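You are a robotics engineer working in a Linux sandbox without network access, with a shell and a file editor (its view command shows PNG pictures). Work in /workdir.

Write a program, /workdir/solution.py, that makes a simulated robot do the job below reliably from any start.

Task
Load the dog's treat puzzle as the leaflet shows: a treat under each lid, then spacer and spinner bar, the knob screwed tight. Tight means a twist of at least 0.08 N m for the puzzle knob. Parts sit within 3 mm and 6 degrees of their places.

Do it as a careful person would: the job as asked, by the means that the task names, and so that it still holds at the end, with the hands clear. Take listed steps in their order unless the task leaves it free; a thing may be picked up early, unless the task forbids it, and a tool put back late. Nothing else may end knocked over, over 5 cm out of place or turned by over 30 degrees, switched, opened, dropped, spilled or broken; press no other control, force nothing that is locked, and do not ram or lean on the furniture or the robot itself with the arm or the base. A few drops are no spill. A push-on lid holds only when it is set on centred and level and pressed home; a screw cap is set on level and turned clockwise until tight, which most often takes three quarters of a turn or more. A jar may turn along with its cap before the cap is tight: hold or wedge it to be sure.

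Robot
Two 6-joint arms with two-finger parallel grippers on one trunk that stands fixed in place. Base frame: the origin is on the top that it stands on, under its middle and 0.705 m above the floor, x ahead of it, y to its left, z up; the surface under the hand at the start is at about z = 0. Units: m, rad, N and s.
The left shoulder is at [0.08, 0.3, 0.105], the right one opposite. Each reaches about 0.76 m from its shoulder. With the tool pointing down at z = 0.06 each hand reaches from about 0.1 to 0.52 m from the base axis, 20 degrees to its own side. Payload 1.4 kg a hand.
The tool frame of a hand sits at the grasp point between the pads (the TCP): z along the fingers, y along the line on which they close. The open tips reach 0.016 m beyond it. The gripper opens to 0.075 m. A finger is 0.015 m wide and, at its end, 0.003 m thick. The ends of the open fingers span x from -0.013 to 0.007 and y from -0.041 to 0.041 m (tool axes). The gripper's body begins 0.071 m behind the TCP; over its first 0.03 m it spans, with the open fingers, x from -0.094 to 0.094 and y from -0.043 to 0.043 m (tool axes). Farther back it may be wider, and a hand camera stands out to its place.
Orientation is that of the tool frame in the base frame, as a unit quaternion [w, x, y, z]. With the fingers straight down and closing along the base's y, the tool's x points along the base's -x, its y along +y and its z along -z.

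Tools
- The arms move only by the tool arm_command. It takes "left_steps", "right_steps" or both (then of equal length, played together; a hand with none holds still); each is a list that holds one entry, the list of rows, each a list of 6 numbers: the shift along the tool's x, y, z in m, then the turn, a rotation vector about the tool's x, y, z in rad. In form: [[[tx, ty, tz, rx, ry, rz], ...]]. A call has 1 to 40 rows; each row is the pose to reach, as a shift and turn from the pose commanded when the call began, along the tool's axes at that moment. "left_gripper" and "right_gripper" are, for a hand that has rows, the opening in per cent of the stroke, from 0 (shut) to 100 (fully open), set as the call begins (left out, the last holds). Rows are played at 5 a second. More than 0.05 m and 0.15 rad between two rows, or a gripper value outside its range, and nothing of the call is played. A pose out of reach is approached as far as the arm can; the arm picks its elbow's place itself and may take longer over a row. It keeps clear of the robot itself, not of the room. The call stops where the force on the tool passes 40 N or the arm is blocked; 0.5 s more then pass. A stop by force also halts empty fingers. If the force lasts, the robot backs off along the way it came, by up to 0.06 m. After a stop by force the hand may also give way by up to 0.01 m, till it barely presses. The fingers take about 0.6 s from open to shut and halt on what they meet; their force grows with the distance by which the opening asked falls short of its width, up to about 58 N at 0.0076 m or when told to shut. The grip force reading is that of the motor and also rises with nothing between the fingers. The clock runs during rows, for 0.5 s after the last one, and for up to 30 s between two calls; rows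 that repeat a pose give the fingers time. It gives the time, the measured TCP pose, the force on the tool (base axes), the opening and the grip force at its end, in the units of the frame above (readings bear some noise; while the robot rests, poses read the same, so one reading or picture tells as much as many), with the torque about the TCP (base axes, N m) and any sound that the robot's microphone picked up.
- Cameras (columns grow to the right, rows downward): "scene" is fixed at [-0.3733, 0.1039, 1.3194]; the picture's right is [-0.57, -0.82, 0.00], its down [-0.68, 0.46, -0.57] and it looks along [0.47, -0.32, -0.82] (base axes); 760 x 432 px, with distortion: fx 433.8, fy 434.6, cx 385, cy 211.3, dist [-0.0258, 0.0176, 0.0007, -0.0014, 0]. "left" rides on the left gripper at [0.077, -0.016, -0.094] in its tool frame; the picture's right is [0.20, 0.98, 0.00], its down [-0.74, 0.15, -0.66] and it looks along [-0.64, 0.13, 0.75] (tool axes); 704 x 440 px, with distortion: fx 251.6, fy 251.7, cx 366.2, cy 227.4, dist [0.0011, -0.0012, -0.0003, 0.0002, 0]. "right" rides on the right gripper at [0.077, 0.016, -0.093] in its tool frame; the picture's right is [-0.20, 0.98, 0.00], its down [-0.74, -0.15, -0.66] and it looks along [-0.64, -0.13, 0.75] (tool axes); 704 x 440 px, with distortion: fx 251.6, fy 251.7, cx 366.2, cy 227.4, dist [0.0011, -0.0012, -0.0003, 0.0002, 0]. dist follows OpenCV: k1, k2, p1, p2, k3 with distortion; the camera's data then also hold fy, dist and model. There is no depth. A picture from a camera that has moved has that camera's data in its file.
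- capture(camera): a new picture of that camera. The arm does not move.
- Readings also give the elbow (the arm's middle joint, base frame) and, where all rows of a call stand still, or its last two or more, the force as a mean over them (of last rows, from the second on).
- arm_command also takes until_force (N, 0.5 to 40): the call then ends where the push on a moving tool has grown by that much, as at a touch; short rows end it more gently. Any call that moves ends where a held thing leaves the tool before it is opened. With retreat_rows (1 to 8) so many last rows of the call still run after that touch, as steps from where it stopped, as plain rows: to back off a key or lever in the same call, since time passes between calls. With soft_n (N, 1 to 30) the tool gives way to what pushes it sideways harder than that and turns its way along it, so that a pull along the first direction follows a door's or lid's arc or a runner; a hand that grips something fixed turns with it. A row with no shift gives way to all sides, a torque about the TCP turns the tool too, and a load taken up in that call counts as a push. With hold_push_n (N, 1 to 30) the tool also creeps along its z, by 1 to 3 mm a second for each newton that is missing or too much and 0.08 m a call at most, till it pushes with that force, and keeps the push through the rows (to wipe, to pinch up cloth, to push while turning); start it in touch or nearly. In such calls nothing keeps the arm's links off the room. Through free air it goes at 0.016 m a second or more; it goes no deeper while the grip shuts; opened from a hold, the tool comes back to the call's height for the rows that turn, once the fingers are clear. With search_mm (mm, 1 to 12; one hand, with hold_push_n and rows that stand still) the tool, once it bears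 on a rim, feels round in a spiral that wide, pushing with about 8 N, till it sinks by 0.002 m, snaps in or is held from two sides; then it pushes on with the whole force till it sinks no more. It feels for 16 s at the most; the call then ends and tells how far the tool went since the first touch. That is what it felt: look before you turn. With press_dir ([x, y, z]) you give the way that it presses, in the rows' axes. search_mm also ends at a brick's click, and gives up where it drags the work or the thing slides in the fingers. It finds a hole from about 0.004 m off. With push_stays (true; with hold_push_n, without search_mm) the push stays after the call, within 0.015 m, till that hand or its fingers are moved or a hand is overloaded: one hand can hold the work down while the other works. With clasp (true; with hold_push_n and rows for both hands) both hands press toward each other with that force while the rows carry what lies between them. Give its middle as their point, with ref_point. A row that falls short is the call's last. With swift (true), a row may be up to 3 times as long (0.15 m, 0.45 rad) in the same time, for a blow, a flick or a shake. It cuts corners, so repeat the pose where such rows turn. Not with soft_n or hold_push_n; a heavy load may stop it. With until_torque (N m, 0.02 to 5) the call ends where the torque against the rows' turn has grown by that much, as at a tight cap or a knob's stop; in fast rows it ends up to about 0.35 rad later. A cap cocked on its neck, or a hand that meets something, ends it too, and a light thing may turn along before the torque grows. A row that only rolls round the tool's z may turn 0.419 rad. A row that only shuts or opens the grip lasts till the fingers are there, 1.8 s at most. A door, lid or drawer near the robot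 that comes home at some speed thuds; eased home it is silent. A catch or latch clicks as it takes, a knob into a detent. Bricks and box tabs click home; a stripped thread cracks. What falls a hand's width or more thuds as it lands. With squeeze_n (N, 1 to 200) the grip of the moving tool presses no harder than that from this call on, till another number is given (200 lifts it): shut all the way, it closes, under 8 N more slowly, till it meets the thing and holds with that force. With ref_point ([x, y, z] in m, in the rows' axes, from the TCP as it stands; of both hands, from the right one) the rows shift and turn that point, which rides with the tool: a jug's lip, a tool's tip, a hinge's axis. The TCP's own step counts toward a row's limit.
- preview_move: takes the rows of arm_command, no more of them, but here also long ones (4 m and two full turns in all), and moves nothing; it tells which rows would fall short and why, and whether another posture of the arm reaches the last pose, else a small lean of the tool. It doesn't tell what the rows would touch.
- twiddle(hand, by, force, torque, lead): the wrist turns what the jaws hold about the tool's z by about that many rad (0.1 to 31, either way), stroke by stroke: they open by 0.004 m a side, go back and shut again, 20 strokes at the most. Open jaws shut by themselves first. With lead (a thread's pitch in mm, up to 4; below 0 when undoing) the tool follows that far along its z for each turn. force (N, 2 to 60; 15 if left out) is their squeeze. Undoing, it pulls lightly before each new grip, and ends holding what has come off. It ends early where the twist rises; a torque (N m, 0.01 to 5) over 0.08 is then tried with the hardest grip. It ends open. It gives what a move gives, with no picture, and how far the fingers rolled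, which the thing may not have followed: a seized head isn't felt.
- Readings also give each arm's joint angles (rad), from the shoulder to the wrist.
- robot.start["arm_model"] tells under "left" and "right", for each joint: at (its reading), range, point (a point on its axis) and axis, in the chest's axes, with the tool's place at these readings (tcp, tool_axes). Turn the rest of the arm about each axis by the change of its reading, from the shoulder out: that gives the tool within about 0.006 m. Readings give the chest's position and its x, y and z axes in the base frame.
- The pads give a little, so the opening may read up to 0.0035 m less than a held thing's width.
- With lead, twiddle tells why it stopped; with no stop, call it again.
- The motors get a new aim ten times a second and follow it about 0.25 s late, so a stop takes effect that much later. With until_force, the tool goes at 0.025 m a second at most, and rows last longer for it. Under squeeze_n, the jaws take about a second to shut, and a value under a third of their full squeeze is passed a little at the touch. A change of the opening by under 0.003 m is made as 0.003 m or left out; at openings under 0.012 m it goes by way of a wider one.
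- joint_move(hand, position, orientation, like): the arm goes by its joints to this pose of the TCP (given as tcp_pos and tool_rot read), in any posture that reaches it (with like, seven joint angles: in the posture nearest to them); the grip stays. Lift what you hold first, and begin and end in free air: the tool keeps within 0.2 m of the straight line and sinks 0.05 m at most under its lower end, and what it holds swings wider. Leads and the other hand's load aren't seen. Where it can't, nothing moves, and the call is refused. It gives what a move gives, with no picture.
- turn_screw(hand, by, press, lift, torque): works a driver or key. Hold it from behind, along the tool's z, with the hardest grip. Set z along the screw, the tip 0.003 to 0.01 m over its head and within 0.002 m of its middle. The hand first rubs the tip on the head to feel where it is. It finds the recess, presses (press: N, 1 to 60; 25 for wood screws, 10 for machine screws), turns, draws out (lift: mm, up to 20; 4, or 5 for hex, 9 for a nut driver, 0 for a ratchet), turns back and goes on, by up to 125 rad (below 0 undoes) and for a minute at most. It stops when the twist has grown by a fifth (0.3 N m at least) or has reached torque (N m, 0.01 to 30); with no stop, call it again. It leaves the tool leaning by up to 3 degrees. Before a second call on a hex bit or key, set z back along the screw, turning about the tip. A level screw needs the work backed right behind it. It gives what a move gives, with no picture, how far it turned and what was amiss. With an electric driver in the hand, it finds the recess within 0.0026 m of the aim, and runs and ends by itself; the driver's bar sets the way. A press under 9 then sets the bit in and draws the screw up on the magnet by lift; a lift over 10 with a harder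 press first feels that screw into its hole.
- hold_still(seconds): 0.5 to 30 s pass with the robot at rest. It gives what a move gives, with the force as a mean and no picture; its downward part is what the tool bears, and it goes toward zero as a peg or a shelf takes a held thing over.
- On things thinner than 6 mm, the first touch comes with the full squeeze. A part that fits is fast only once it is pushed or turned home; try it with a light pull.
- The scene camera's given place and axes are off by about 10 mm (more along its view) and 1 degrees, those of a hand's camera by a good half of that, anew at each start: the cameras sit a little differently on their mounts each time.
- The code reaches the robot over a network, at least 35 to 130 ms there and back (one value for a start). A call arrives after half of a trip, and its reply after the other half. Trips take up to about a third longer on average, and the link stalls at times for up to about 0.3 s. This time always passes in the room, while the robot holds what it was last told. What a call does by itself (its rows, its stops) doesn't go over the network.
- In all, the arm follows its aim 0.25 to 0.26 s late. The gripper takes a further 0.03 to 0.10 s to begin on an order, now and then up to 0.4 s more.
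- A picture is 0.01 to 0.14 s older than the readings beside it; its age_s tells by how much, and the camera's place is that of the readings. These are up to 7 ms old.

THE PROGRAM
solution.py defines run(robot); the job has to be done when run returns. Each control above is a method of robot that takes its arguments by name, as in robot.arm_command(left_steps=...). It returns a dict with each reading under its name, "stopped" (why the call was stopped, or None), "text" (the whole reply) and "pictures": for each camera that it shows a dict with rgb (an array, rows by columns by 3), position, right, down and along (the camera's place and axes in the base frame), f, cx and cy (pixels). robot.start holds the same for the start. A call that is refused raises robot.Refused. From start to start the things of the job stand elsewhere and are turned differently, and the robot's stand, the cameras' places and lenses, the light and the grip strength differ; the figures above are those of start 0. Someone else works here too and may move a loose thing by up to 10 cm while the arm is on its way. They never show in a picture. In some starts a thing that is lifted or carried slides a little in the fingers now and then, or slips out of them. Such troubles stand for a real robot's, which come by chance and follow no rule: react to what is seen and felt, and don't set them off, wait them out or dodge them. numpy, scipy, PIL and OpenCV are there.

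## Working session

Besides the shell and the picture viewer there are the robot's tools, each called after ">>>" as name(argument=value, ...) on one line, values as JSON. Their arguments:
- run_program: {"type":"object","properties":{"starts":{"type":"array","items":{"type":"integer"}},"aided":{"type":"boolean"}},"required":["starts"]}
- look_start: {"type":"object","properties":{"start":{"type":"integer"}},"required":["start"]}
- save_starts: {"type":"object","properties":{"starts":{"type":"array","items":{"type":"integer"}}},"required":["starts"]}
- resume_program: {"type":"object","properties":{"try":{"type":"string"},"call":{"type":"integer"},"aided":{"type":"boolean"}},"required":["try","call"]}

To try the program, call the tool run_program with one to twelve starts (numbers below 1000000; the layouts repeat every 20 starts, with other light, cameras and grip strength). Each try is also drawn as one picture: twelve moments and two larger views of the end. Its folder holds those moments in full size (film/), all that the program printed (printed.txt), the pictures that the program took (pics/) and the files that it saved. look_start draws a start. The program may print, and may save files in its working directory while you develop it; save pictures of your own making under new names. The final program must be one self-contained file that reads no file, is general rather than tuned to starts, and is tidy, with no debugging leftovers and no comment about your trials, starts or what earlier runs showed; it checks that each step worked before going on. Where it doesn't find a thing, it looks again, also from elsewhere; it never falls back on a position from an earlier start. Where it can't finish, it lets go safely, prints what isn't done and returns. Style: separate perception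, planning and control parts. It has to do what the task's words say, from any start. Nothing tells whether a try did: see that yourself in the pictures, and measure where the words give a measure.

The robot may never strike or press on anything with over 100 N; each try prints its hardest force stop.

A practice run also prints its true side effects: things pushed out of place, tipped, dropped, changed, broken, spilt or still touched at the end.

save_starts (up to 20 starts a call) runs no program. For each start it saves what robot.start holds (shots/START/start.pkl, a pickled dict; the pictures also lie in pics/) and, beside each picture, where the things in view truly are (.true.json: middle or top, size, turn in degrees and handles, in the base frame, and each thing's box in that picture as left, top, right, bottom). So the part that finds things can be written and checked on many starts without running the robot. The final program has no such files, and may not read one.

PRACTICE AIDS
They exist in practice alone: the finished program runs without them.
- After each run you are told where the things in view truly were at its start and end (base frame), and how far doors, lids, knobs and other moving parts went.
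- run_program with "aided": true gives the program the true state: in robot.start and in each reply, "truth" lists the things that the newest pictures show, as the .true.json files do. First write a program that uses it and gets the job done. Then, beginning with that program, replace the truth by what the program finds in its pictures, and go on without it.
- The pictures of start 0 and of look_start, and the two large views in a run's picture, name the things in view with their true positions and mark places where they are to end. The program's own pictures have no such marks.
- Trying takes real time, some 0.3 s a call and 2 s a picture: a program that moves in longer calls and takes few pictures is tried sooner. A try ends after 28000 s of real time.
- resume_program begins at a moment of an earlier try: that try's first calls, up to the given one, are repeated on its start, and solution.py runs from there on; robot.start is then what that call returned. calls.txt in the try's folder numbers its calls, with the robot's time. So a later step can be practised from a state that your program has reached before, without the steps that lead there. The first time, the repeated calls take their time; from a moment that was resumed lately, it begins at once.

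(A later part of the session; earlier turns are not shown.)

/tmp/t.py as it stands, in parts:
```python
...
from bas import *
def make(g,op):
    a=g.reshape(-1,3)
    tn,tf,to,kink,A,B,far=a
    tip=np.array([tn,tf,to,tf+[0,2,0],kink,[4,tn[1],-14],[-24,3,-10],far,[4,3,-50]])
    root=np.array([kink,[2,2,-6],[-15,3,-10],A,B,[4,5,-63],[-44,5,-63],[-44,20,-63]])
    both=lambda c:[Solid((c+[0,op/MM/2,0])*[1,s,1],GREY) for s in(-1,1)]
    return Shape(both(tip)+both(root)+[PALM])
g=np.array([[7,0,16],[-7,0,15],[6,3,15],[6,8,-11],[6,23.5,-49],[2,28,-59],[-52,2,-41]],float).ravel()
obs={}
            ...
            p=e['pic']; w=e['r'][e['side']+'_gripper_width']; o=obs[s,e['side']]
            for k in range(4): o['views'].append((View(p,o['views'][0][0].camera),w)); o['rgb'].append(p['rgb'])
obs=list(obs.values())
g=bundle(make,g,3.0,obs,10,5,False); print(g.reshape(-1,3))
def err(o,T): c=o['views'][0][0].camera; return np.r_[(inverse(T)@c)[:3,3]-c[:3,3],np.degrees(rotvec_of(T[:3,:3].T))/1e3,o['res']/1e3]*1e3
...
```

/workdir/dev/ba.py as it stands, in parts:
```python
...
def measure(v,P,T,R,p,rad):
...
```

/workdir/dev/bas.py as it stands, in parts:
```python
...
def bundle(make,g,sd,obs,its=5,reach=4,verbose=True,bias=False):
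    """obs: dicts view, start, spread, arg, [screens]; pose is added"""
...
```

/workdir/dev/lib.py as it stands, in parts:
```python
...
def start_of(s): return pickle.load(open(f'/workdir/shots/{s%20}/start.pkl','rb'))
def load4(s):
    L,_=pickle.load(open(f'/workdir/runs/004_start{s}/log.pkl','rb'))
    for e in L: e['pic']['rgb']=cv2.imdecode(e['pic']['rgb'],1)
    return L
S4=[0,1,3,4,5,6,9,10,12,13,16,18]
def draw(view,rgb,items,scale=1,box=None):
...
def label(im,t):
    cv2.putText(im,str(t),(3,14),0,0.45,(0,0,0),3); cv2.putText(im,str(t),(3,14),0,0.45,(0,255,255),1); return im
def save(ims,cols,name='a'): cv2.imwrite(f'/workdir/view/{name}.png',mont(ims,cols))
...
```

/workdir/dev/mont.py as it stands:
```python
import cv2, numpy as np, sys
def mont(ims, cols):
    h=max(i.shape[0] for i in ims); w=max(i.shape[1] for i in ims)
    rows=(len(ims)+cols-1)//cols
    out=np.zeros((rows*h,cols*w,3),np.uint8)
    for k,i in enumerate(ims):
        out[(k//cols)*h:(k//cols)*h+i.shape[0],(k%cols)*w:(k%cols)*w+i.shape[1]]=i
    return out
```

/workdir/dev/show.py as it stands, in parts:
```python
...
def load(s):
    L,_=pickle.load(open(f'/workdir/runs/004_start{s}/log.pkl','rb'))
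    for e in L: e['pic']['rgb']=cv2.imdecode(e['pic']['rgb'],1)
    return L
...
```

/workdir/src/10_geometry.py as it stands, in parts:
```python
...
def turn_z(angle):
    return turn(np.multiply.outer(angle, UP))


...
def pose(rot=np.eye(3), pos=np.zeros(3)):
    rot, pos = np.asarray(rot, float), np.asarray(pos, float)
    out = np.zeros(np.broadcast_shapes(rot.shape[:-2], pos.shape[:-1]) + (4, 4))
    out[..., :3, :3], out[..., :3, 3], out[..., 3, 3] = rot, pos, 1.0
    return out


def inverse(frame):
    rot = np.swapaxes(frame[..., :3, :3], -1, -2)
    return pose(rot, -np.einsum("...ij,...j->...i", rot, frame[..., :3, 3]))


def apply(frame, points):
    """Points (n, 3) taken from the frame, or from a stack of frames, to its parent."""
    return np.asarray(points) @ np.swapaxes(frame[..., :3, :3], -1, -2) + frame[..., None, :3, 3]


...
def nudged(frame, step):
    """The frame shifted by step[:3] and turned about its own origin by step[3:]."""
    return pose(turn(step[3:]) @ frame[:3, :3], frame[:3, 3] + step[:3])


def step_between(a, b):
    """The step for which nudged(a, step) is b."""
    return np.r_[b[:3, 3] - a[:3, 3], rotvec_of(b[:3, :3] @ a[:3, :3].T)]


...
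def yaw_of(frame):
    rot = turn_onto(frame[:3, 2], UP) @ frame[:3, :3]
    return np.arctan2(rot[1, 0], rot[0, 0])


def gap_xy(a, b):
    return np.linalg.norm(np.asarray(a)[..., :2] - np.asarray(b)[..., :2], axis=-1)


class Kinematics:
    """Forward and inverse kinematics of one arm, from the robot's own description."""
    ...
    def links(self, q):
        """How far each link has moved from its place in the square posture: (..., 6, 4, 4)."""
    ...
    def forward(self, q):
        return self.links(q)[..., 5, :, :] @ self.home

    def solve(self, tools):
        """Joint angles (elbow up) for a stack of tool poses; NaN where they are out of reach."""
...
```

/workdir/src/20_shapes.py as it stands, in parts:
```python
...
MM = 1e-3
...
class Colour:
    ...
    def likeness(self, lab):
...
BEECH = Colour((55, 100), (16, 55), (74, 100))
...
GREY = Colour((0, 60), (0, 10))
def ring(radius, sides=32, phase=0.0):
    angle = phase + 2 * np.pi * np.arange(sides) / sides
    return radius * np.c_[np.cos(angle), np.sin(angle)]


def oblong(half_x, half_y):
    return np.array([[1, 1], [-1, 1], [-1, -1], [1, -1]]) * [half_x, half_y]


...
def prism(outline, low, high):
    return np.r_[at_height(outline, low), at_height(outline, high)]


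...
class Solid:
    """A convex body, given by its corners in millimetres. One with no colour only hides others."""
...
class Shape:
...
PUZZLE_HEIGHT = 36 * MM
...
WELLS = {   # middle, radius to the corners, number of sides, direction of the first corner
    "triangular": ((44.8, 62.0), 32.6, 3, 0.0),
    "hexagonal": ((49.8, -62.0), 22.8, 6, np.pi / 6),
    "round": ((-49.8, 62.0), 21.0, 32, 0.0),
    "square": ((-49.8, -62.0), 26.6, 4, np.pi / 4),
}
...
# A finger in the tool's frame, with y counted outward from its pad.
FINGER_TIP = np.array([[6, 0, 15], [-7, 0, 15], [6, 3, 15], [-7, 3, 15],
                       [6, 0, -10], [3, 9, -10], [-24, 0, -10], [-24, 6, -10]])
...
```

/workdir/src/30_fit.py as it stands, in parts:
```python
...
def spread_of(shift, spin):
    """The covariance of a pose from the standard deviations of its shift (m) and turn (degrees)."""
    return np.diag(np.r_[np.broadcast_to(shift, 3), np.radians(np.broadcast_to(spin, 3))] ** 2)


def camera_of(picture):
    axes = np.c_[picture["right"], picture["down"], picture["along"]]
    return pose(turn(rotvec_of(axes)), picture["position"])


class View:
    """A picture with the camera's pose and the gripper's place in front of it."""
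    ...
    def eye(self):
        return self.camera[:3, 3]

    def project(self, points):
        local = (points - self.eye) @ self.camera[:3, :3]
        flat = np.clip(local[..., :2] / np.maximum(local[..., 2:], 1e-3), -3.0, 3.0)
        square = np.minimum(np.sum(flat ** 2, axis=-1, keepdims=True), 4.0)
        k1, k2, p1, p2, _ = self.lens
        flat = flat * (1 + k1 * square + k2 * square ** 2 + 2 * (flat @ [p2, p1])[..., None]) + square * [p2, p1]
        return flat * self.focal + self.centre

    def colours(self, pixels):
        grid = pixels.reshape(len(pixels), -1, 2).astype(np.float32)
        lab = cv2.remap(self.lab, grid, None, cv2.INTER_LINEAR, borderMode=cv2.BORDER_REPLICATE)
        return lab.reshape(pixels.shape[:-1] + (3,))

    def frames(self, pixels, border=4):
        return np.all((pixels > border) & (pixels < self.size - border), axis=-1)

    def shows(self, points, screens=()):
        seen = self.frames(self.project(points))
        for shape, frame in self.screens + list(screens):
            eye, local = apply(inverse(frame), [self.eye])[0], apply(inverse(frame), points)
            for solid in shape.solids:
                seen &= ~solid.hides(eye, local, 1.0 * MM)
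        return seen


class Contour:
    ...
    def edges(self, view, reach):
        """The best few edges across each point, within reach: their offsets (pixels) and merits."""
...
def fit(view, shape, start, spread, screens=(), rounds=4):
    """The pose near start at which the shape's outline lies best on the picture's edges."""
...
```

View /workdir/view/a.png

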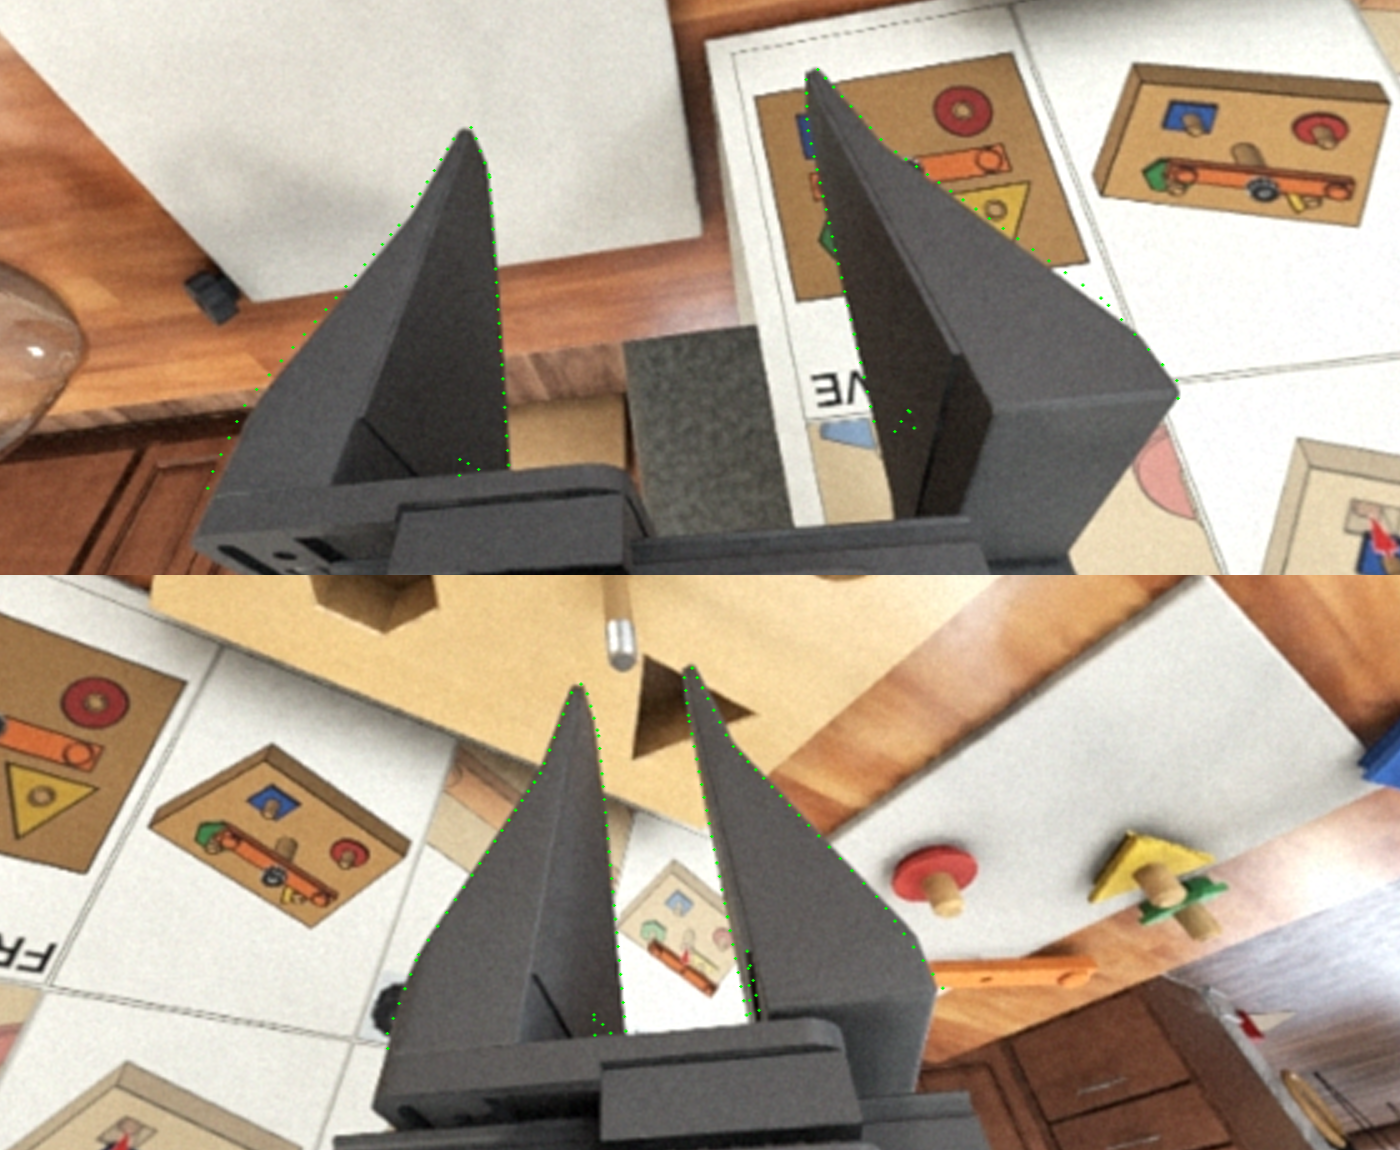

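```bash
cd /workdir && sed -i 's/for k in range(4): o/for k in range(1): o/; s/g=bundle(make,g,3.0,obs,10,5,False)/g=bundle(make,g,5.0,obs,16,14,False)/; s/\[::4\]/[::1]/' /tmp/t.py && python3 /tmp/t.py
```

```text
sd [0.42 0.08 0.32 0.36 0.04 0.23 0.33 0.15 0.85 0.32 0.04 0.19 0.32 0.05 0.19 0.32 0.06 0.18 0.39 0.06 0.36]
[[ 11.13   0.25  19.94]
 [ -2.96  -0.7   15.63]
 [ 10.44   2.4   14.02]
 [ 11.18   6.39 -10.72]
 [ 11.61  22.22 -49.4 ]
 [  7.99  25.17 -58.24]
 [-64.1    3.08 -51.2 ]]
[ 4.41 -0.51  3.48 -0.09 -0.07 -0.11  0.18] [4.65 3.44 4.28 0.49 0.33 0.5  0.05]
[array([ 6.51, -2.04,  3.66]), array([ 6.7 , -0.49,  1.93]), array([ 9.23, -2.64, -0.19]), array([ 8.48, -2.39,  0.01])]
[array([10.12, -3.36, -2.21]), array([ 8.96, -3.61, -1.74]), array([12.33, -2.28, -5.05]), array([10.89, -2.82, -3.99]), array([ 7.17, -3.11,  0.12]), array([10.16, -2.85, -2.93])]
[array([3.14, 8.76, 1.63]), array([2.75, 8.83, 1.74]), array([ 5.4 ,  8.94, -1.26]), array([ 4.6 ,  9.17, -0.67])]
[array([14.59, -3.57,  0.41]), array([13.3 , -3.98,  0.91]), array([13.18, -2.77,  1.07]), array([16.58, -2.25, -2.75]), array([16.56, -2.2 , -2.18]), array([13.21, -2.86,  0.39])]
[array([2.74, 2.21, 1.  ]), array([2.2 , 2.87, 1.15]), array([ 4.5 ,  1.  , -2.08]), array([ 3.46,  1.36, -1.11])]
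[array([12.01, -2.78, -0.37]), array([ 9.64, -3.28,  1.48]), array([ 9.52, -2.68,  1.47]), array([10.36, -2.36,  0.39]), array([11.37, -2.08, -0.42]), array([10.85, -2.29, -0.94])]
```

View /workdir/view/a.png

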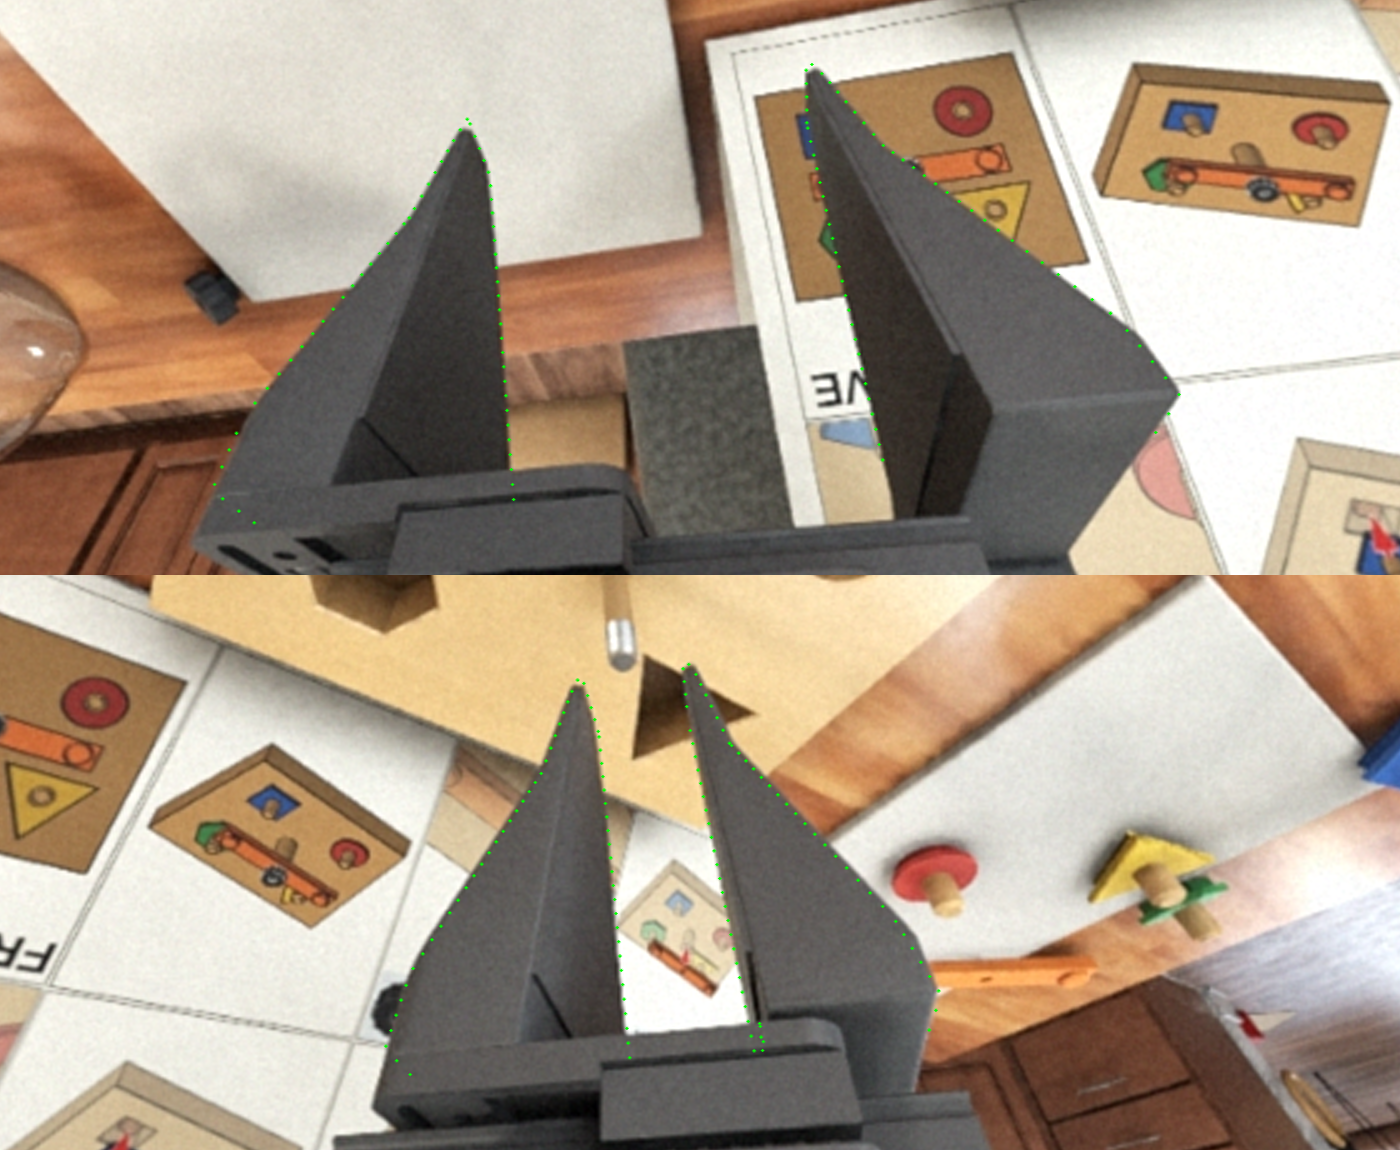

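```bash
cd /workdir && python3 - <<'E'
s=open('/tmp/t.py').read()
a=s.index('def make'); b=s.index('obs={}')
s=s[:a]+'''def make(g,op):
    tn,tf,to,kink,A,B,far=g.reshape(-1,3)
    tip=np.array([tn,tf,to,tf+[0,2,0],kink,[kink[0],0,kink[2]],far,[kink[0],3,-56]])
    root=np.array([kink,[0,3,-14],A,B,[4,5,-66],[-50,5,-66],[-50,20,-66]])
    both=lambda c:[Solid((c+[0,op/MM/2,0])*[1,s,1],GREY) for s in(-1,1)]
    return Shape(both(tip)+both(root)+[PALM])
g=np.array([[7,0,15.5],[-7.4,-0.5,12.3],[7,1.8,15],[6.8,6.4,-14.2],[7.2,22.2,-52.9],[3.6,25.2,-61.7],[-66,3,-52]],float).ravel()
'''+s[b:]
s=s.replace('bundle(make,g,5.0,obs,16,14,False)','bundle(make,g,0.4,obs,6,4,False)')
open('/tmp/t.py','w').write(s)
E
python3 /tmp/t.py
```

```text
sd [0.2  0.06 0.2  0.18 0.04 0.18 0.13 0.05 0.21 0.12 0.03 0.13 0.13 0.05 0.14 0.15 0.07 0.11 0.31 0.05 0.33]
[[  6.15  -0.29  15.12]
 [ -6.44  -0.74  12.31]
 [  6.98   1.88  13.72]
 [  7.63   6.45 -13.79]
 [  7.92  21.73 -50.94]
 [  3.68  25.97 -60.64]
 [-65.99   3.   -52.24]]
[ 0.8  -0.51  0.3  -0.09  0.03 -0.11  0.16] [4.64 3.44 4.21 0.46 0.34 0.52 0.05]
[array([ 2.83, -1.91,  0.67]), array([ 2.24, -0.3 ,  0.84]), array([ 4.95, -2.49, -2.31]), array([ 3.36, -2.04, -0.69])]
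[array([ 6.31, -3.46, -5.26]), array([ 3.92, -3.79, -2.75]), array([ 6.28, -2.8 , -5.27]), array([ 6.18, -2.87, -5.59]), array([ 4.5 , -3.07, -3.7 ]), array([ 6.04, -2.99, -5.51])]
[array([-0.56,  8.63, -1.48]), array([-1.55,  8.75, -0.38]), array([ 0.38,  8.99, -2.45]), array([-0.2 ,  9.16, -2.36])]
[array([10.8 , -3.51, -2.61]), array([ 7.63, -4.23,  1.11]), array([11.13, -2.52, -3.54]), array([11.23, -2.51, -3.79]), array([11.05, -2.56, -2.99]), array([10.04, -2.75, -3.03])]
[array([-0.99,  2.2 , -2.08]), array([-2.46,  2.95, -0.4 ]), array([-0.18,  1.18, -3.53]), array([-1.26,  1.3 , -2.44])]
[array([ 8.33, -2.68, -3.5 ]), array([ 6.1 , -3.36, -1.31]), array([ 8.12, -2.27, -3.65]), array([ 8.28, -2.18, -4.1 ]), array([ 7.37, -2.34, -2.79]), array([ 7.53, -2.26, -4.36])]
```

```bash
cd /workdir && python3 - <<'E'
p='src/20_shapes.py'; s=open(p).read()
a=s.index('FINGER_TIP =')
s=s[:a]+'''FINGER_BLADE = np.array([[5.5, -0.3, 15], [-7, -0.7, 12], [6.3, 1.9, 13.5], [-7, 1.3, 12],
                         [7, 6.5, -14], [7, 0, -14], [-66.7, 3, -52.5], [7, 3, -56]])
FINGER_BACK = np.array([[7, 6.5, -14], [0, 3, -14], [7.2, 21.7, -51.2], [3, 26, -61],
                        [4, 5, -66], [-50, 5, -66], [-50, 20, -66]])
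PALM = Solid(prism(oblong(47, 66) - [37, 0], -100, -59))


def gripper(opening):
    """The gripper's shape at this opening."""
    return Shape([Solid((corners + [0, opening / MM / 2, 0]) * [1, side, 1], GREY)
                  for corners in (FINGER_BLADE, FINGER_BACK) for side in (-1, 1)] + [PALM])
'''
open(p,'w').write(s)
E
cat > src/35_calibration.py <<'E'


# ----------------------------------------------------------------------------
# Perception: calibrating the arms on the puzzle and the cameras on the fingers
# ----------------------------------------------------------------------------

SIDES = ("left", "right")
VIEW_DOUBT = spread_of(0.5 * MM, 0.15)      # what no calibration tells about a camera's pose


def tool_reading(reply, side):
    w, x, y, z = reply[side + "_tool_rot"]
    return pose(Rotation.from_quat([x, y, z, w]).as_matrix(), reply[side + "_tcp_pos"])


class Calibration:
    """A Kalman filter over each arm's joint offsets, its camera's seat and the puzzle's pose."""

    OFFSETS = {"left": np.arange(0, 6), "right": np.arange(12, 18)}
    SEAT = {"left": np.arange(6, 12), "right": np.arange(18, 24)}
    PUZZLE = np.arange(24, 30)

    def __init__(self, start):
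        self.arms = {side: Kinematics(start, side) for side in SIDES}
        self.seats = {side: inverse(tool_reading(start, side)) @ camera_of(start["pictures"][side]) for side in SIDES}
        arm = np.r_[np.radians([1.2, 1.2, 1.2, 2.5, 2.5, 2.5]) ** 2, np.diag(spread_of(5 * MM, 0.5))]
        self.state, self.spread = np.zeros(30), np.diag(np.r_[arm, arm, np.zeros(6)])
        self.origin = None

    @property
    def puzzle(self):
        return nudged(self.origin, self.state[self.PUZZLE])

    def offsets(self, side):
        return self.state[self.OFFSETS[side]]

    def tool(self, side, joints, state=None):
        state = self.state if state is None else state
        return self.arms[side].forward(joints + state[self.OFFSETS[side]])

    def seat(self, side, state=None):
        state = self.state if state is None else state
        return nudged(self.seats[side], state[self.SEAT[side]])

    def camera(self, side, joints, state=None):
        return self.tool(side, joints, state) @ self.seat(side, state)

    def joints_behind(self, side, picture):
        """The joint readings that go with a picture."""
        return self.arms[side].solve(camera_of(picture) @ inverse(self.seats[side]))

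    def place_puzzle(self, frame):
        """Forget where the puzzle stood; it is now somewhere near this pose."""
        self.origin = pose(turn_z(yaw_of(frame)), np.r_[frame[:2, 3], PUZZLE_HEIGHT])
        self.state[self.PUZZLE] = self.spread[self.PUZZLE] = self.spread[:, self.PUZZLE] = 0.0
        self.spread[np.ix_(self.PUZZLE, self.PUZZLE)] = spread_of([0.04, 0.04, 0.001], [0.1, 0.1, 10.0])

    def linearise(self, seen, slots, state):
        """How the pose seen(state) moves with these entries of the state."""
        slope, middle = np.zeros((6, len(state))), seen(state)
        for slot in slots:
            slope[:, slot] = step_between(middle, seen(state + 1e-5 * (np.arange(len(state)) == slot))) / 1e-5
        return slope

    def doubt(self, side, joints, frame):
        """How far a thing at this pose may seem displaced through the faults of the arm's calibration."""
        camera, seat = self.camera(side, joints), self.SEAT[side]
        slope = self.linearise(lambda state: camera @ inverse(self.camera(side, joints, state)) @ frame,
                               np.r_[self.OFFSETS[side], seat], self.state)
        return slope @ self.spread @ slope.T + slope[:, seat] @ VIEW_DOUBT @ slope[:, seat].T

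    def learn(self, side, seen, slots, measure):
        """Update the state from measure(expected pose, its covariance), which gives a Match or None."""
        state, seat = self.state, self.SEAT[side]
        slope = self.linearise(seen, slots, state)
        noise = slope[:, seat] @ VIEW_DOUBT @ slope[:, seat].T
        match = measure(seen(state), slope @ self.spread @ slope.T + noise)
        if match is None:
            return None
        for _ in range(3):
            slope = self.linearise(seen, slots, state)
            expected = slope @ self.spread @ slope.T + noise
            gain = self.spread @ slope.T @ np.linalg.solve(np.eye(6) + match.information @ expected, match.information)
            state = self.state + gain @ (step_between(seen(state), match.pose) + slope @ (state - self.state))
        spread = self.spread - gain @ slope @ self.spread
        self.state, self.spread = state, (spread + spread.T) / 2
        return match

    def learn_seat(self, side, joints, measure):
        camera = self.camera(side, joints)
        return self.learn(side, lambda state: camera @ inverse(self.seat(side, state)), self.SEAT[side], measure)

    def learn_arm(self, side, joints, measure):
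        camera = self.camera(side, joints)

        def seen(state):
            return camera @ inverse(self.camera(side, joints, state)) @ nudged(self.origin, state[self.PUZZLE])

        return self.learn(side, seen, np.r_[self.OFFSETS[side], self.SEAT[side], self.PUZZLE], measure)
E
cat > src/37_search.py <<'E'


# ----------------------------------------------------------------------------
# Perception: searching a picture for a thing
# ----------------------------------------------------------------------------

class Plan:
    """A picture laid out on a level plane, as if seen from above."""

    def __init__(self, view, height, cell, reach=0.45):
        ticks = np.arange(-reach, reach, cell)
        self.cell = cell
        self.points = np.stack(np.meshgrid(view.eye[0] + ticks, view.eye[1] + ticks, [height]), axis=-1)[:, :, 0]
        pixels = view.project(self.points)
        self.lab = view.colours(pixels)
        self.seen = view.frames(pixels) & (gap_xy(self.points, view.eye) < min(reach, 2.6 * (view.eye[2] - height)))
        column, row = np.moveaxis(np.where(self.seen[..., None], pixels, 0).astype(int), -1, 0)
        self.seen &= view.open_pixels()[row, column]

    def stamp(self, outlines, yaw, half):
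        """A mask of the outlines (in metres) turned by yaw, on a square of cells round the origin."""
        mask = np.zeros((2 * half + 1, 2 * half + 1), np.uint8)
        for outline in outlines:
            corners = outline @ turn_z(yaw)[:2, :2].T / self.cell + half
            cv2.fillConvexPoly(mask, np.round(corners * 16).astype(np.int32), 1, shift=4)
        return mask.astype(np.float32)

    def peaks(self, scores, yaws, radius, count):
        """The best local maxima of a stack of score maps: (score, place, yaw)."""
        best = scores.max(axis=0)
        top = cv2.dilate(best, np.ones((2 * int(radius / self.cell) + 1,) * 2, np.uint8))
        rows, columns = np.nonzero((best >= top) & (best > 0))
        order = np.argsort(-best[rows, columns])[:count]
        return [(best[r, c], self.points[r, c], yaws[scores[:, r, c].argmax()])
                for r, c in zip(rows[order], columns[order])]


def guess_puzzle(view):
    """Poses at which the puzzle's top would cover its colour in the picture, the likeliest first."""
    plan = Plan(view, PUZZLE_HEIGHT, 6 * MM, reach=0.55)
    beech = ((BEECH.likeness(plan.lab) - 0.5) * plan.seen).astype(np.float32)
    holes = [(middle + ring(*outline)) * MM for middle, *outline in WELLS.values()]
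    yaws, scores = np.radians(np.arange(-90, 90, 6)), []
    for yaw in yaws:
        stamp = (2 * plan.stamp([oblong(0.1, 0.12)], yaw, 36) - plan.stamp([oblong(0.135, 0.155)], yaw, 36)
                 - 2 * plan.stamp(holes, yaw, 36))
        scores.append(cv2.filter2D(beech, -1, stamp, borderType=cv2.BORDER_CONSTANT))
    return [pose(turn_z(yaw + flip), place) for _, place, yaw in plan.peaks(np.array(scores), yaws, 0.03, 3)
            for flip in (0.0, np.pi)]
E
python3 - <<'E'
p='/workdir/src/30_fit.py'; s=open(p).read()
s=s.replace('''    def shows(self, points''','''    def open_pixels(self):
        """A mask of the pixels that no screen covers."""
        covered = np.zeros(self.size[::-1], np.uint8)
        for shape, frame in self.screens:
            for solid in shape.solids:
                ends = apply(frame, solid.edges.reshape(-1, 3)).reshape(-1, 2, 3)
                points = np.concatenate(np.linspace(ends[:, 0], ends[:, 1], 9))
                points = points[(points - self.eye) @ self.camera[:3, 2] > 0.02]
                if len(points) > 2:
                    cv2.fillConvexPoly(covered, cv2.convexHull(self.project(points).astype(np.int32)), 1)
        return cv2.dilate(covered, np.ones((5, 5), np.uint8)) == 0

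    def shows(self, points''')
open(p,'w').write(s)
E
cat > dev/cal4.py <<'E'
from lib import *
import copy
def mkview(cal,e):
    side=e['side']; q=cal.joints_behind(side,e['pic']); v=View(e['pic'],cal.camera(side,q)); v.q=q; v.side=side; v.rgb=e['pic']['rgb']
    v.screens=[(gripper(e['r'][side+'_gripper_width']),cal.tool(side,q))]; return v
def calibrate(s,verbose=True):
    L=load4(s); st=start_of(s); cal=Calibration(st); out=[]
    for e in L:
        v=mkview(cal,e); v.screens=[]; cal.learn_seat(v.side,v.q,lambda T,S:fit(v,gripper(0.075),T,S))
    for i in [2,3,1,4,8,9,7,10,0,5,6,11,2,3]:
        e=L[i]; v=mkview(cal,e); t=time.time()
        if cal.origin is None:
            ms=[fit(v,PUZZLE,g,spread_of([.012,.012,.002],[.5,.5,5])+cal.doubt(v.side,v.q,g)) for g in guess_puzzle(v)]
            out.append(' '.join('%.2f/%d'%(m.support,m.count) for m in ms))
            m=max(ms,key=lambda m:m.support*m.count)
            if m.support<0.45 or m.count<80: continue
            cal.place_puzzle(m.pose); first=m
            cal.learn_arm(v.side,v.q,lambda T,S:m); continue
        def meas(T,S):
            m=fit(v,PUZZLE,T,S); d=step_between(T,m.pose); out.append('%d:%.2f/%d/%.1f'%(i,m.support,m.count,np.linalg.norm(d[:3])*1e3))
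            return m if m.support>0.45 and m.count>50 else None
        cal.learn_arm(v.side,v.q,meas)
    if verbose:
        tr=[t for e in L for t in e['truth'] if t['name']=='treat puzzle'][0]
        print(s,' '.join(out),'\n   err',(cal.puzzle[:2,3]-tr['centre'][:2])*1e3 if cal.origin is not None else None,np.degrees(yaw_of(cal.puzzle)).round(2))
    return cal,L
if __name__=='__main__':
    for s in S4: calibrate(s)
E
cd dev && time python3 cal4.py
```

```text
0 0.89/155 0.63/158 0.18/188 0.18/186 0.18/132 0.19/127 3:0.81/171/4.1 1:0.87/56/2.4 4:0.80/91/2.3 8:0.71/185/24.5 9:0.71/53/4.6 7:0.00/0/0.0 10:0.00/0/0.0 0:0.00/0/0.0 5:0.00/0/0.0 6:0.00/0/0.0 11:0.00/0/0.0 2:0.89/155/1.8 3:0.81/171/1.3 
   err [-4.61 -7.27] -1.4
1 0.82/190 0.60/191 0.23/197 0.23/202 0.25/201 0.23/200 3:0.79/118/3.0 1:0.87/16/6.3 4:0.82/80/7.2 8:0.76/190/22.5 9:0.72/73/4.5 7:0.00/0/0.0 10:0.00/0/0.0 0:0.00/0/0.0 5:0.00/0/0.0 6:0.00/0/0.0 11:0.00/0/0.0 2:0.82/190/1.1 3:0.79/117/1.5 
   err [2.59 2.77] 0.51
3 0.94/105 0.66/101 0.15/180 0.17/170 0.10/188 0.09/187 3:0.80/170/4.7 1:0.25/58/6.1 4:0.16/188/8.4 8:0.76/178/49.8 9:0.34/16/1.3 7:0.00/0/0.0 10:0.00/0/0.0 0:0.00/0/0.0 5:0.00/0/0.0 6:0.00/0/0.0 11:0.00/0/0.0 2:0.93/105/1.5 3:0.79/170/2.5 
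   err [24.85  2.43] 0.97
4 0.88/179 0.62/184 0.26/203 0.24/201 0.07/181 0.07/177 3:0.84/113/1.5 1:0.90/12/3.1 4:0.85/80/3.6 8:0.75/190/16.3 9:0.68/77/3.8 7:0.00/0/0.0 10:0.00/0/0.0 0:0.00/0/0.0 5:0.00/0/0.0 6:0.00/0/0.0 11:0.00/0/0.0 2:0.88/179/1.0 3:0.84/113/0.7 
   err [ 8.35 -0.03] 0.39
5 0.93/137 0.67/137 0.12/196 0.09/197 0.25/98 0.25/94 3:0.82/166/2.5 1:0.95/116/2.8 4:0.83/209/3.5 8:0.69/175/34.0 9:0.00/0/0.0 7:0.00/0/0.0 10:0.00/0/0.0 0:0.00/0/0.0 5:0.86/35/2.2 6:0.00/0/0.0 11:0.00/0/0.0 2:0.92/138/2.2 3:0.83/166/0.7 
   err [-13.59  -6.9 ] -0.89
6 0.93/91 0.70/86 0.08/129 0.07/123 0.09/199 0.17/194 3:0.84/183/10.8 1:0.95/89/0.8 4:0.81/213/2.0 8:0.72/178/7.7 9:0.00/0/0.0 7:0.00/0/0.0 10:0.00/0/0.0 0:0.00/0/0.0 5:0.83/12/1.2 6:0.00/0/0.0 11:0.00/0/0.0 2:0.93/91/1.3 3:0.84/183/0.2 
   err [ 3.55 -6.37] 0.23
9 0.93/109 0.68/107 0.18/132 0.21/126 0.05/197 0.06/197 3:0.85/183/1.7 1:0.91/83/2.1 4:0.84/188/0.9 8:0.75/178/41.9 9:0.63/45/7.9 7:0.00/0/0.0 10:0.00/0/0.0 0:0.00/0/0.0 5:0.88/12/2.0 6:0.00/0/0.0 11:0.00/0/0.0 2:0.93/108/0.7 3:0.84/182/0.9 
   err [ 9.04 -8.31] -0.55
10 0.92/127 0.67/125 0.18/150 0.16/160 0.10/197 0.11/200 3:0.84/192/6.0 1:0.90/24/3.6 4:0.88/110/4.8 8:0.81/188/35.5 9:0.46/22/3.6 7:0.00/0/0.0 10:0.00/0/0.0 0:0.00/0/0.0 5:0.00/0/0.0 6:0.00/0/0.0 11:0.00/0/0.0 2:0.92/127/2.3 3:0.84/191/1.1 
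   err [-7.62 -3.44] -0.46
12 0.89/159 0.63/162 0.18/188 0.19/188 0.14/194 0.12/195 3:0.80/170/3.7 1:0.92/62/3.3 4:0.82/107/2.3 8:0.77/184/14.9 9:0.63/53/5.4 7:0.00/0/0.0 10:0.00/0/0.0 0:0.00/0/0.0 5:0.00/0/0.0 6:0.00/0/0.0 11:0.00/0/0.0 2:0.89/159/2.3 3:0.80/170/1.1 
   err [ -8.2  -10.63] -1.47
13 0.82/194 0.64/195 0.00/0 0.00/0 0.00/0 0.00/0 3:0.73/79/2.8 1:0.00/0/0.0 4:0.00/0/0.0 8:0.92/141/14.5 9:0.77/146/4.2 7:0.00/0/0.0 10:0.71/78/6.0 0:0.00/0/0.0 5:0.00/0/0.0 6:0.00/0/0.0 11:0.00/0/0.0 2:0.81/194/1.0 3:0.73/79/1.1 
   err [3.08 1.22] 0.94
16 0.94/101 0.69/96 0.22/146 0.19/147 0.08/178 0.06/175 3:0.73/219/2.4 1:0.00/0/0.0 4:0.65/109/3.7 8:0.73/188/28.2 9:0.55/57/5.4 7:0.00/0/0.0 10:0.00/0/0.0 0:0.00/0/0.0 5:0.00/0/0.0 6:0.00/0/0.0 11:0.00/0/0.0 2:0.94/102/1.4 3:0.73/219/1.3 
   err [11.59  3.94] 1.28
18 0.82/197 0.60/196 0.25/202 0.18/200 0.20/197 0.21/201 3:0.83/108/7.1 1:0.31/15/0.2 4:0.84/91/7.5 8:0.75/188/40.5 9:0.23/111/7.6 7:0.00/0/0.0 10:0.00/0/0.0 0:0.00/0/0.0 5:0.00/0/0.0 6:0.00/0/0.0 11:0.00/0/0.0 2:0.82/197/2.1 3:0.83/108/1.1 
   err [ 5.47 -2.91] -1.72
real	0m9.113s
user	0m9.508s
sys	0m0.136s
```

```bash
cd /workdir/dev && cat > /tmp/t.py <<'E'
import sys; sys.path.insert(0,'/workdir/dev')
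from cal4 import *
ims=[]
for s,ii in [(3,[2,3,4,8]),(18,[8,9])]:
    cal,L=calibrate(s,False); print(np.degrees(cal.offsets('right')),np.degrees(cal.offsets('left')),cal.state[6:9]*1e3,cal.state[18:21]*1e3)
    for i in ii:
        v=mkview(cal,L[i]); print([t['centre'] for t in L[i]['truth'] if t['name']=='treat puzzle'],np.sqrt(np.diag(cal.doubt(v.side,v.q,cal.puzzle)))*1e3)
        ims.append(label(draw(v,v.rgb,[(PUZZLE,cal.puzzle)]),(s,i)))
save(ims,2)
E
python3 /tmp/t.py
```

```text
[-0.88  0.35 -0.45 -4.52  0.03  4.31] [-0.7  -1.07  0.06 -3.55  0.97  0.43] [ 2.67  2.26 -3.73] [ 4.02 -6.38 -2.  ]
[[0.317, -0.26, 0.049]] [ 2.36  4.18  1.19  3.56  3.51 10.4 ]
[[0.317, -0.26, 0.049]] [ 1.92  4.06  1.28  3.55  3.58 10.3 ]
[[0.317, -0.26, 0.049]] [ 2.6   2.82  1.29  3.66  3.49 10.29]
[[0.317, -0.26, 0.049]] [ 2.9   4.42  2.32  4.33  4.7  10.38]
[-1.68  0.27 -0.46  1.06 -1.    4.05] [ 0.96 -1.33 -0.49 -4.32  0.74 -0.68] [-3.85  3.15  3.23] [ 2.    3.06 -4.64]
[[0.317, -0.06, 0.049]] [2.66 2.77 1.71 4.3  4.51 9.26]
[[0.317, -0.06, 0.049]] [1.64 3.6  1.82 7.01 7.25 8.14]
```

View /workdir/view/a.png

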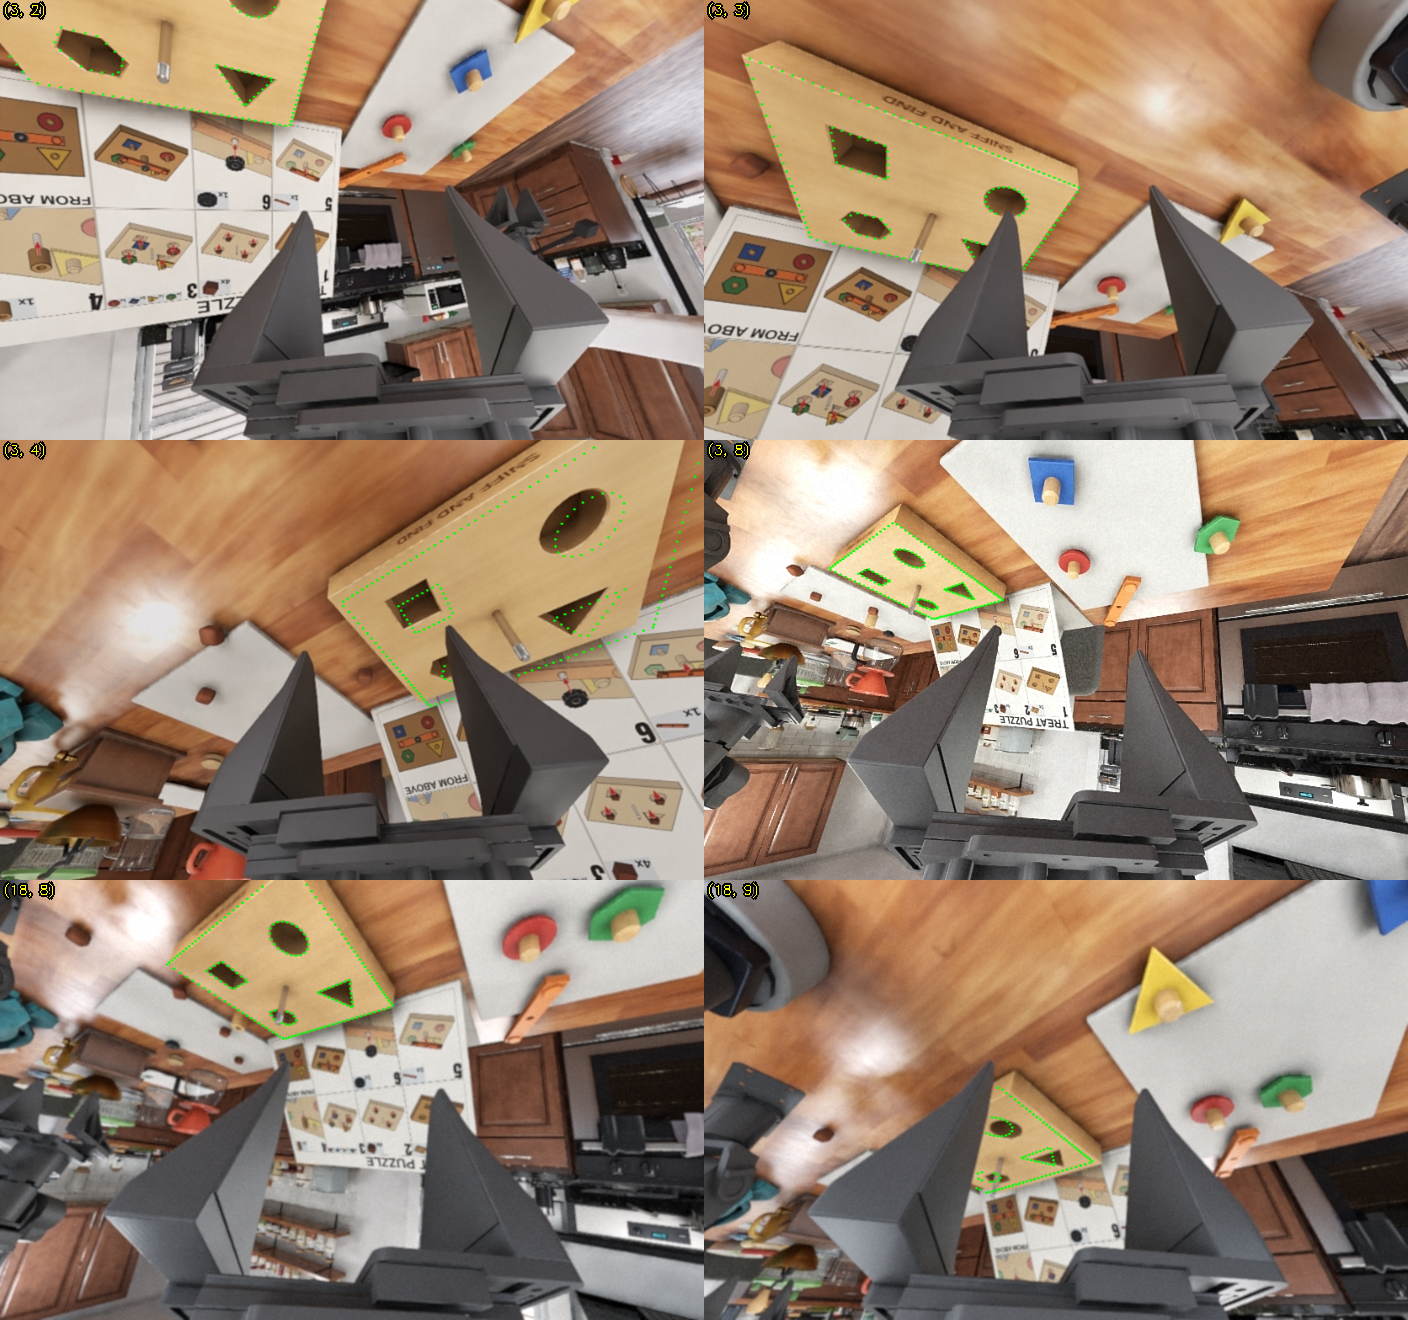

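```bash
cd /workdir/dev && cat > an5.py <<'E'
from cal4 import *
from scipy.optimize import least_squares
import os
def collect():
    out=[]
    for s in S4+[101,102,107]:
        if s<100: L=load4(s)
        else:
            L=[e for e in pickle.load(open(f'/workdir/runs/003_start{s-100}/log.pkl','rb')) if 'pic' in e]
            for e in L: e['cmd']=pose(e['cmd'][1],e['cmd'][0])
        st=start_of(s); cal=Calibration(st)
        tr=[t for t in json.load(open(f'/workdir/shots/{s%20}/pics/000_scene.true.json')) ['things'] if t['name']=='treat puzzle'][0] if False else None
        c={3:-.26,5:-.26,6:-.26,9:-.26,13:.09}.get(s%20,-.16 if s%20 in(0,8,10,12,15,16) else -.06); W=pose(pos=[.267 if s%20 in(10,13,16) else .317,c,.036])
        cal.place_puzzle(W); cal.spread[24:,24:]*=1e-4
        for e in L:
            if e['r'][e['side']+'_gripper_width']<0.074: continue
            v=mkview(cal,e); v.screens=[]; cal.learn_seat(v.side,v.q,lambda T,S:fit(v,gripper(0.075),T,S))
        seat={sd:cal.seat(sd) for sd in SIDES}; done=set()
        for rep in range(3):
          for i,e in enumerate(L):
            if i in done: continue
            v=mkview(cal,e)
            def meas(T,S):
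                m=fit(v,PUZZLE,T,S*(1+3*rep)+spread_of(.002,.3),rounds=5)
                return m if m.support>0.62 and m.count>70 else None
            m=cal.learn_arm(v.side,v.q,meas)
            if m: done.add(i); out.append(dict(s=s,side=v.side,q=v.q,lag=cal.arms[v.side].solve(e['cmd'])-v.q,Z=inverse(v.camera)@m.pose,info=m.information,R=v.camera[:3,:3],W=W,seat=seat[v.side],k=cal.arms[v.side],n=m.count))
    return out
if __name__=='__main__':
    O=collect(); print(len(O)); pickle.dump([{k:v for k,v in o.items() if k!='k'} for o in O],open('obs5.pkl','wb'))
E
python3 an5.py && cat > an6.py <<'E'
from lib import *
from scipy.optimize import least_squares
O=pickle.load(open('obs5.pkl','rb')); st=start_of(0); K={s:Kinematics(st,s) for s in SIDES}
keys=sorted({(o['s'],o['side']) for o in O}); 
def moments(k,q):
    L=k.links(q); P=np.array([apply(L[j],[k.points[j]])[0] for j in range(6)]); A=np.array([L[j,:3,:3]@k.axes[j] for j in range(6)])
    tip=apply(L[5]@k.home,[[-.03,0,-.09]])[0]; ms=[(1.3,(P[1]+P[2])/2,1),(0.9,(P[2]+P[3])/2,2),(0.5,P[4],3),(1.0,tip,5)]
    return np.array([sum(m*np.cross(c-P[j],[0,0,-9.81])@A[j] for m,c,l in ms if l>=j) for j in range(6)])
rows=[]
for o in O:
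    k=K[o['side']]; q=o['q']; C=lambda dq,ds: k.forward(q+dq)@nudged(o['seat'],ds)
    o['tau']=moments(k,q)
def solve(terms):
    G=np.zeros(18); X={k:np.zeros(12) for k in keys}; act=[i for i in range(18) if terms[i//6]]
    for it in range(3):
        n=len(keys)*12+18; H=np.zeros((n,n)); b=np.zeros(n); res=[]
        for o in O:
            key=(o['s'],o['side']); j=keys.index(key)*12; k=K[o['side']]; F=np.c_[np.diag(np.tanh(o['lag']/0.004)),np.diag(o['tau']),np.diag(np.tanh(o['tau']/0.1))]
            def f(x): return step_between(o['W'],k.forward(o['q']+x[:6]+F@G)@nudged(o['seat'],x[6:])@o['Z'])
            x=X[key]; r=f(x); J=np.array([(f(x+1e-5*np.eye(12)[i])-r)/1e-5 for i in range(12)]).T
            S=np.linalg.inv(o['info']+np.eye(6))+J[:,6:]@spread_of(.0004,.1)@J[:,6:].T; Wt=np.linalg.inv(S); chi=r@Wt@r; Wt/=(1+chi/30) if it else 1
            Jf=np.zeros((6,n)); Jf[:,j:j+12]=J; Jf[:,-18:]=J[:,:6]@F; H+=Jf.T@Wt@Jf; b+=Jf.T@Wt@r; res.append(chi)
        pr=np.r_[np.tile(np.r_[np.radians([2,2,2,3,3,3]),np.full(3,.001),np.radians([.4]*3)],len(keys)),[0.02 if i in act else 1e-8 for i in range(18)]]
        x=np.r_[np.concatenate([X[k] for k in keys]),G]; Cv=np.linalg.inv(H+np.diag(pr**-2.)); x-=Cv@(b+x/pr**2); G=x[-18:]; X={k:x[i*12:i*12+12] for i,k in enumerate(keys)}
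    print(terms,'chi med %.2f mean %.2f'%(np.median(res),np.mean(res)),'\n',np.degrees(G).reshape(3,6)[np.array(terms)>0],'\n sd',np.degrees(np.sqrt(np.diag(Cv))[-18:]).reshape(3,6)[np.array(terms)>0].ravel()); A=np.degrees([X[k][:6] for k in keys]); print(' dq mean',A.mean(0),'sd',A.std(0),'max',abs(A).max(0)); return X
for t in [(0,0,0),(1,0,0),(1,1,0),(1,1,1)]: X=solve(t)
print(np.degrees(X[3,'right'][:6]),np.degrees(X[3,'left'][:6]),np.degrees(X[18,'left'][:6]))
E
python3 an6.py
```

```text
133
(0, 0, 0) chi med 13.32 mean 33.66 
 [] 
 sd []
 dq mean [ 0.77 -0.4   0.26 -0.15  1.28  0.46] sd [1.12 1.65 0.65 1.37 1.26 2.7 ] max [3.69 4.37 1.62 3.68 3.71 6.78]
(1, 0, 0) chi med 7.88 mean 30.64 
 [[-0.17 -0.08 -0.04 -0.03  0.01 -0.04]] 
 sd [0.01 0.01 0.01 0.01 0.02 0.01]
 dq mean [ 0.83 -0.42  0.29 -0.17  1.27  0.47] sd [1.16 1.65 0.64 1.36 1.26 2.73] max [3.84 4.26 1.58 3.66 3.71 6.89]
(1, 1, 0) chi med 6.86 mean 29.66 
 [[-0.18 -0.05  0.   -0.    0.02 -0.04]
 [ 0.    0.    0.1   0.31  0.82  0.11]] 
 sd [0.01 0.01 0.01 0.02 0.02 0.01 1.15 0.01 0.05 0.05 0.4  0.91]
 dq mean [ 0.84 -0.42 -0.23 -0.38  1.27  0.48] sd [1.17 1.65 0.68 1.4  1.26 2.72] max [3.85 4.25 1.83 3.97 3.72 6.89]
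(1, 1, 1) chi med 6.94 mean 29.52 
 [[-0.18 -0.05  0.    0.01  0.03 -0.04]
 [ 0.    0.01  0.16  0.35 -1.14  0.01]
 [ 0.   -0.41 -0.48 -0.26  0.3  -0.01]] 
 sd [0.01 0.01 0.01 0.02 0.02 0.01 1.15 0.01 0.07 0.06 1.   1.14 1.15 0.35 0.47 0.14 0.13 0.19]
 dq mean [ 0.85 -0.04 -0.05 -0.16  1.27  0.49] sd [1.17 1.64 0.69 1.41 1.26 2.73] max [3.86 3.85 1.68 3.77 3.74 6.92]
[ 1.22 -3.85  1.23 -2.39  0.29  6.92] [ 2.34 -2.64  0.4  -2.09  1.69  2.03] [ 3.86 -2.97  0.61 -3.77  3.01  3.07]
```

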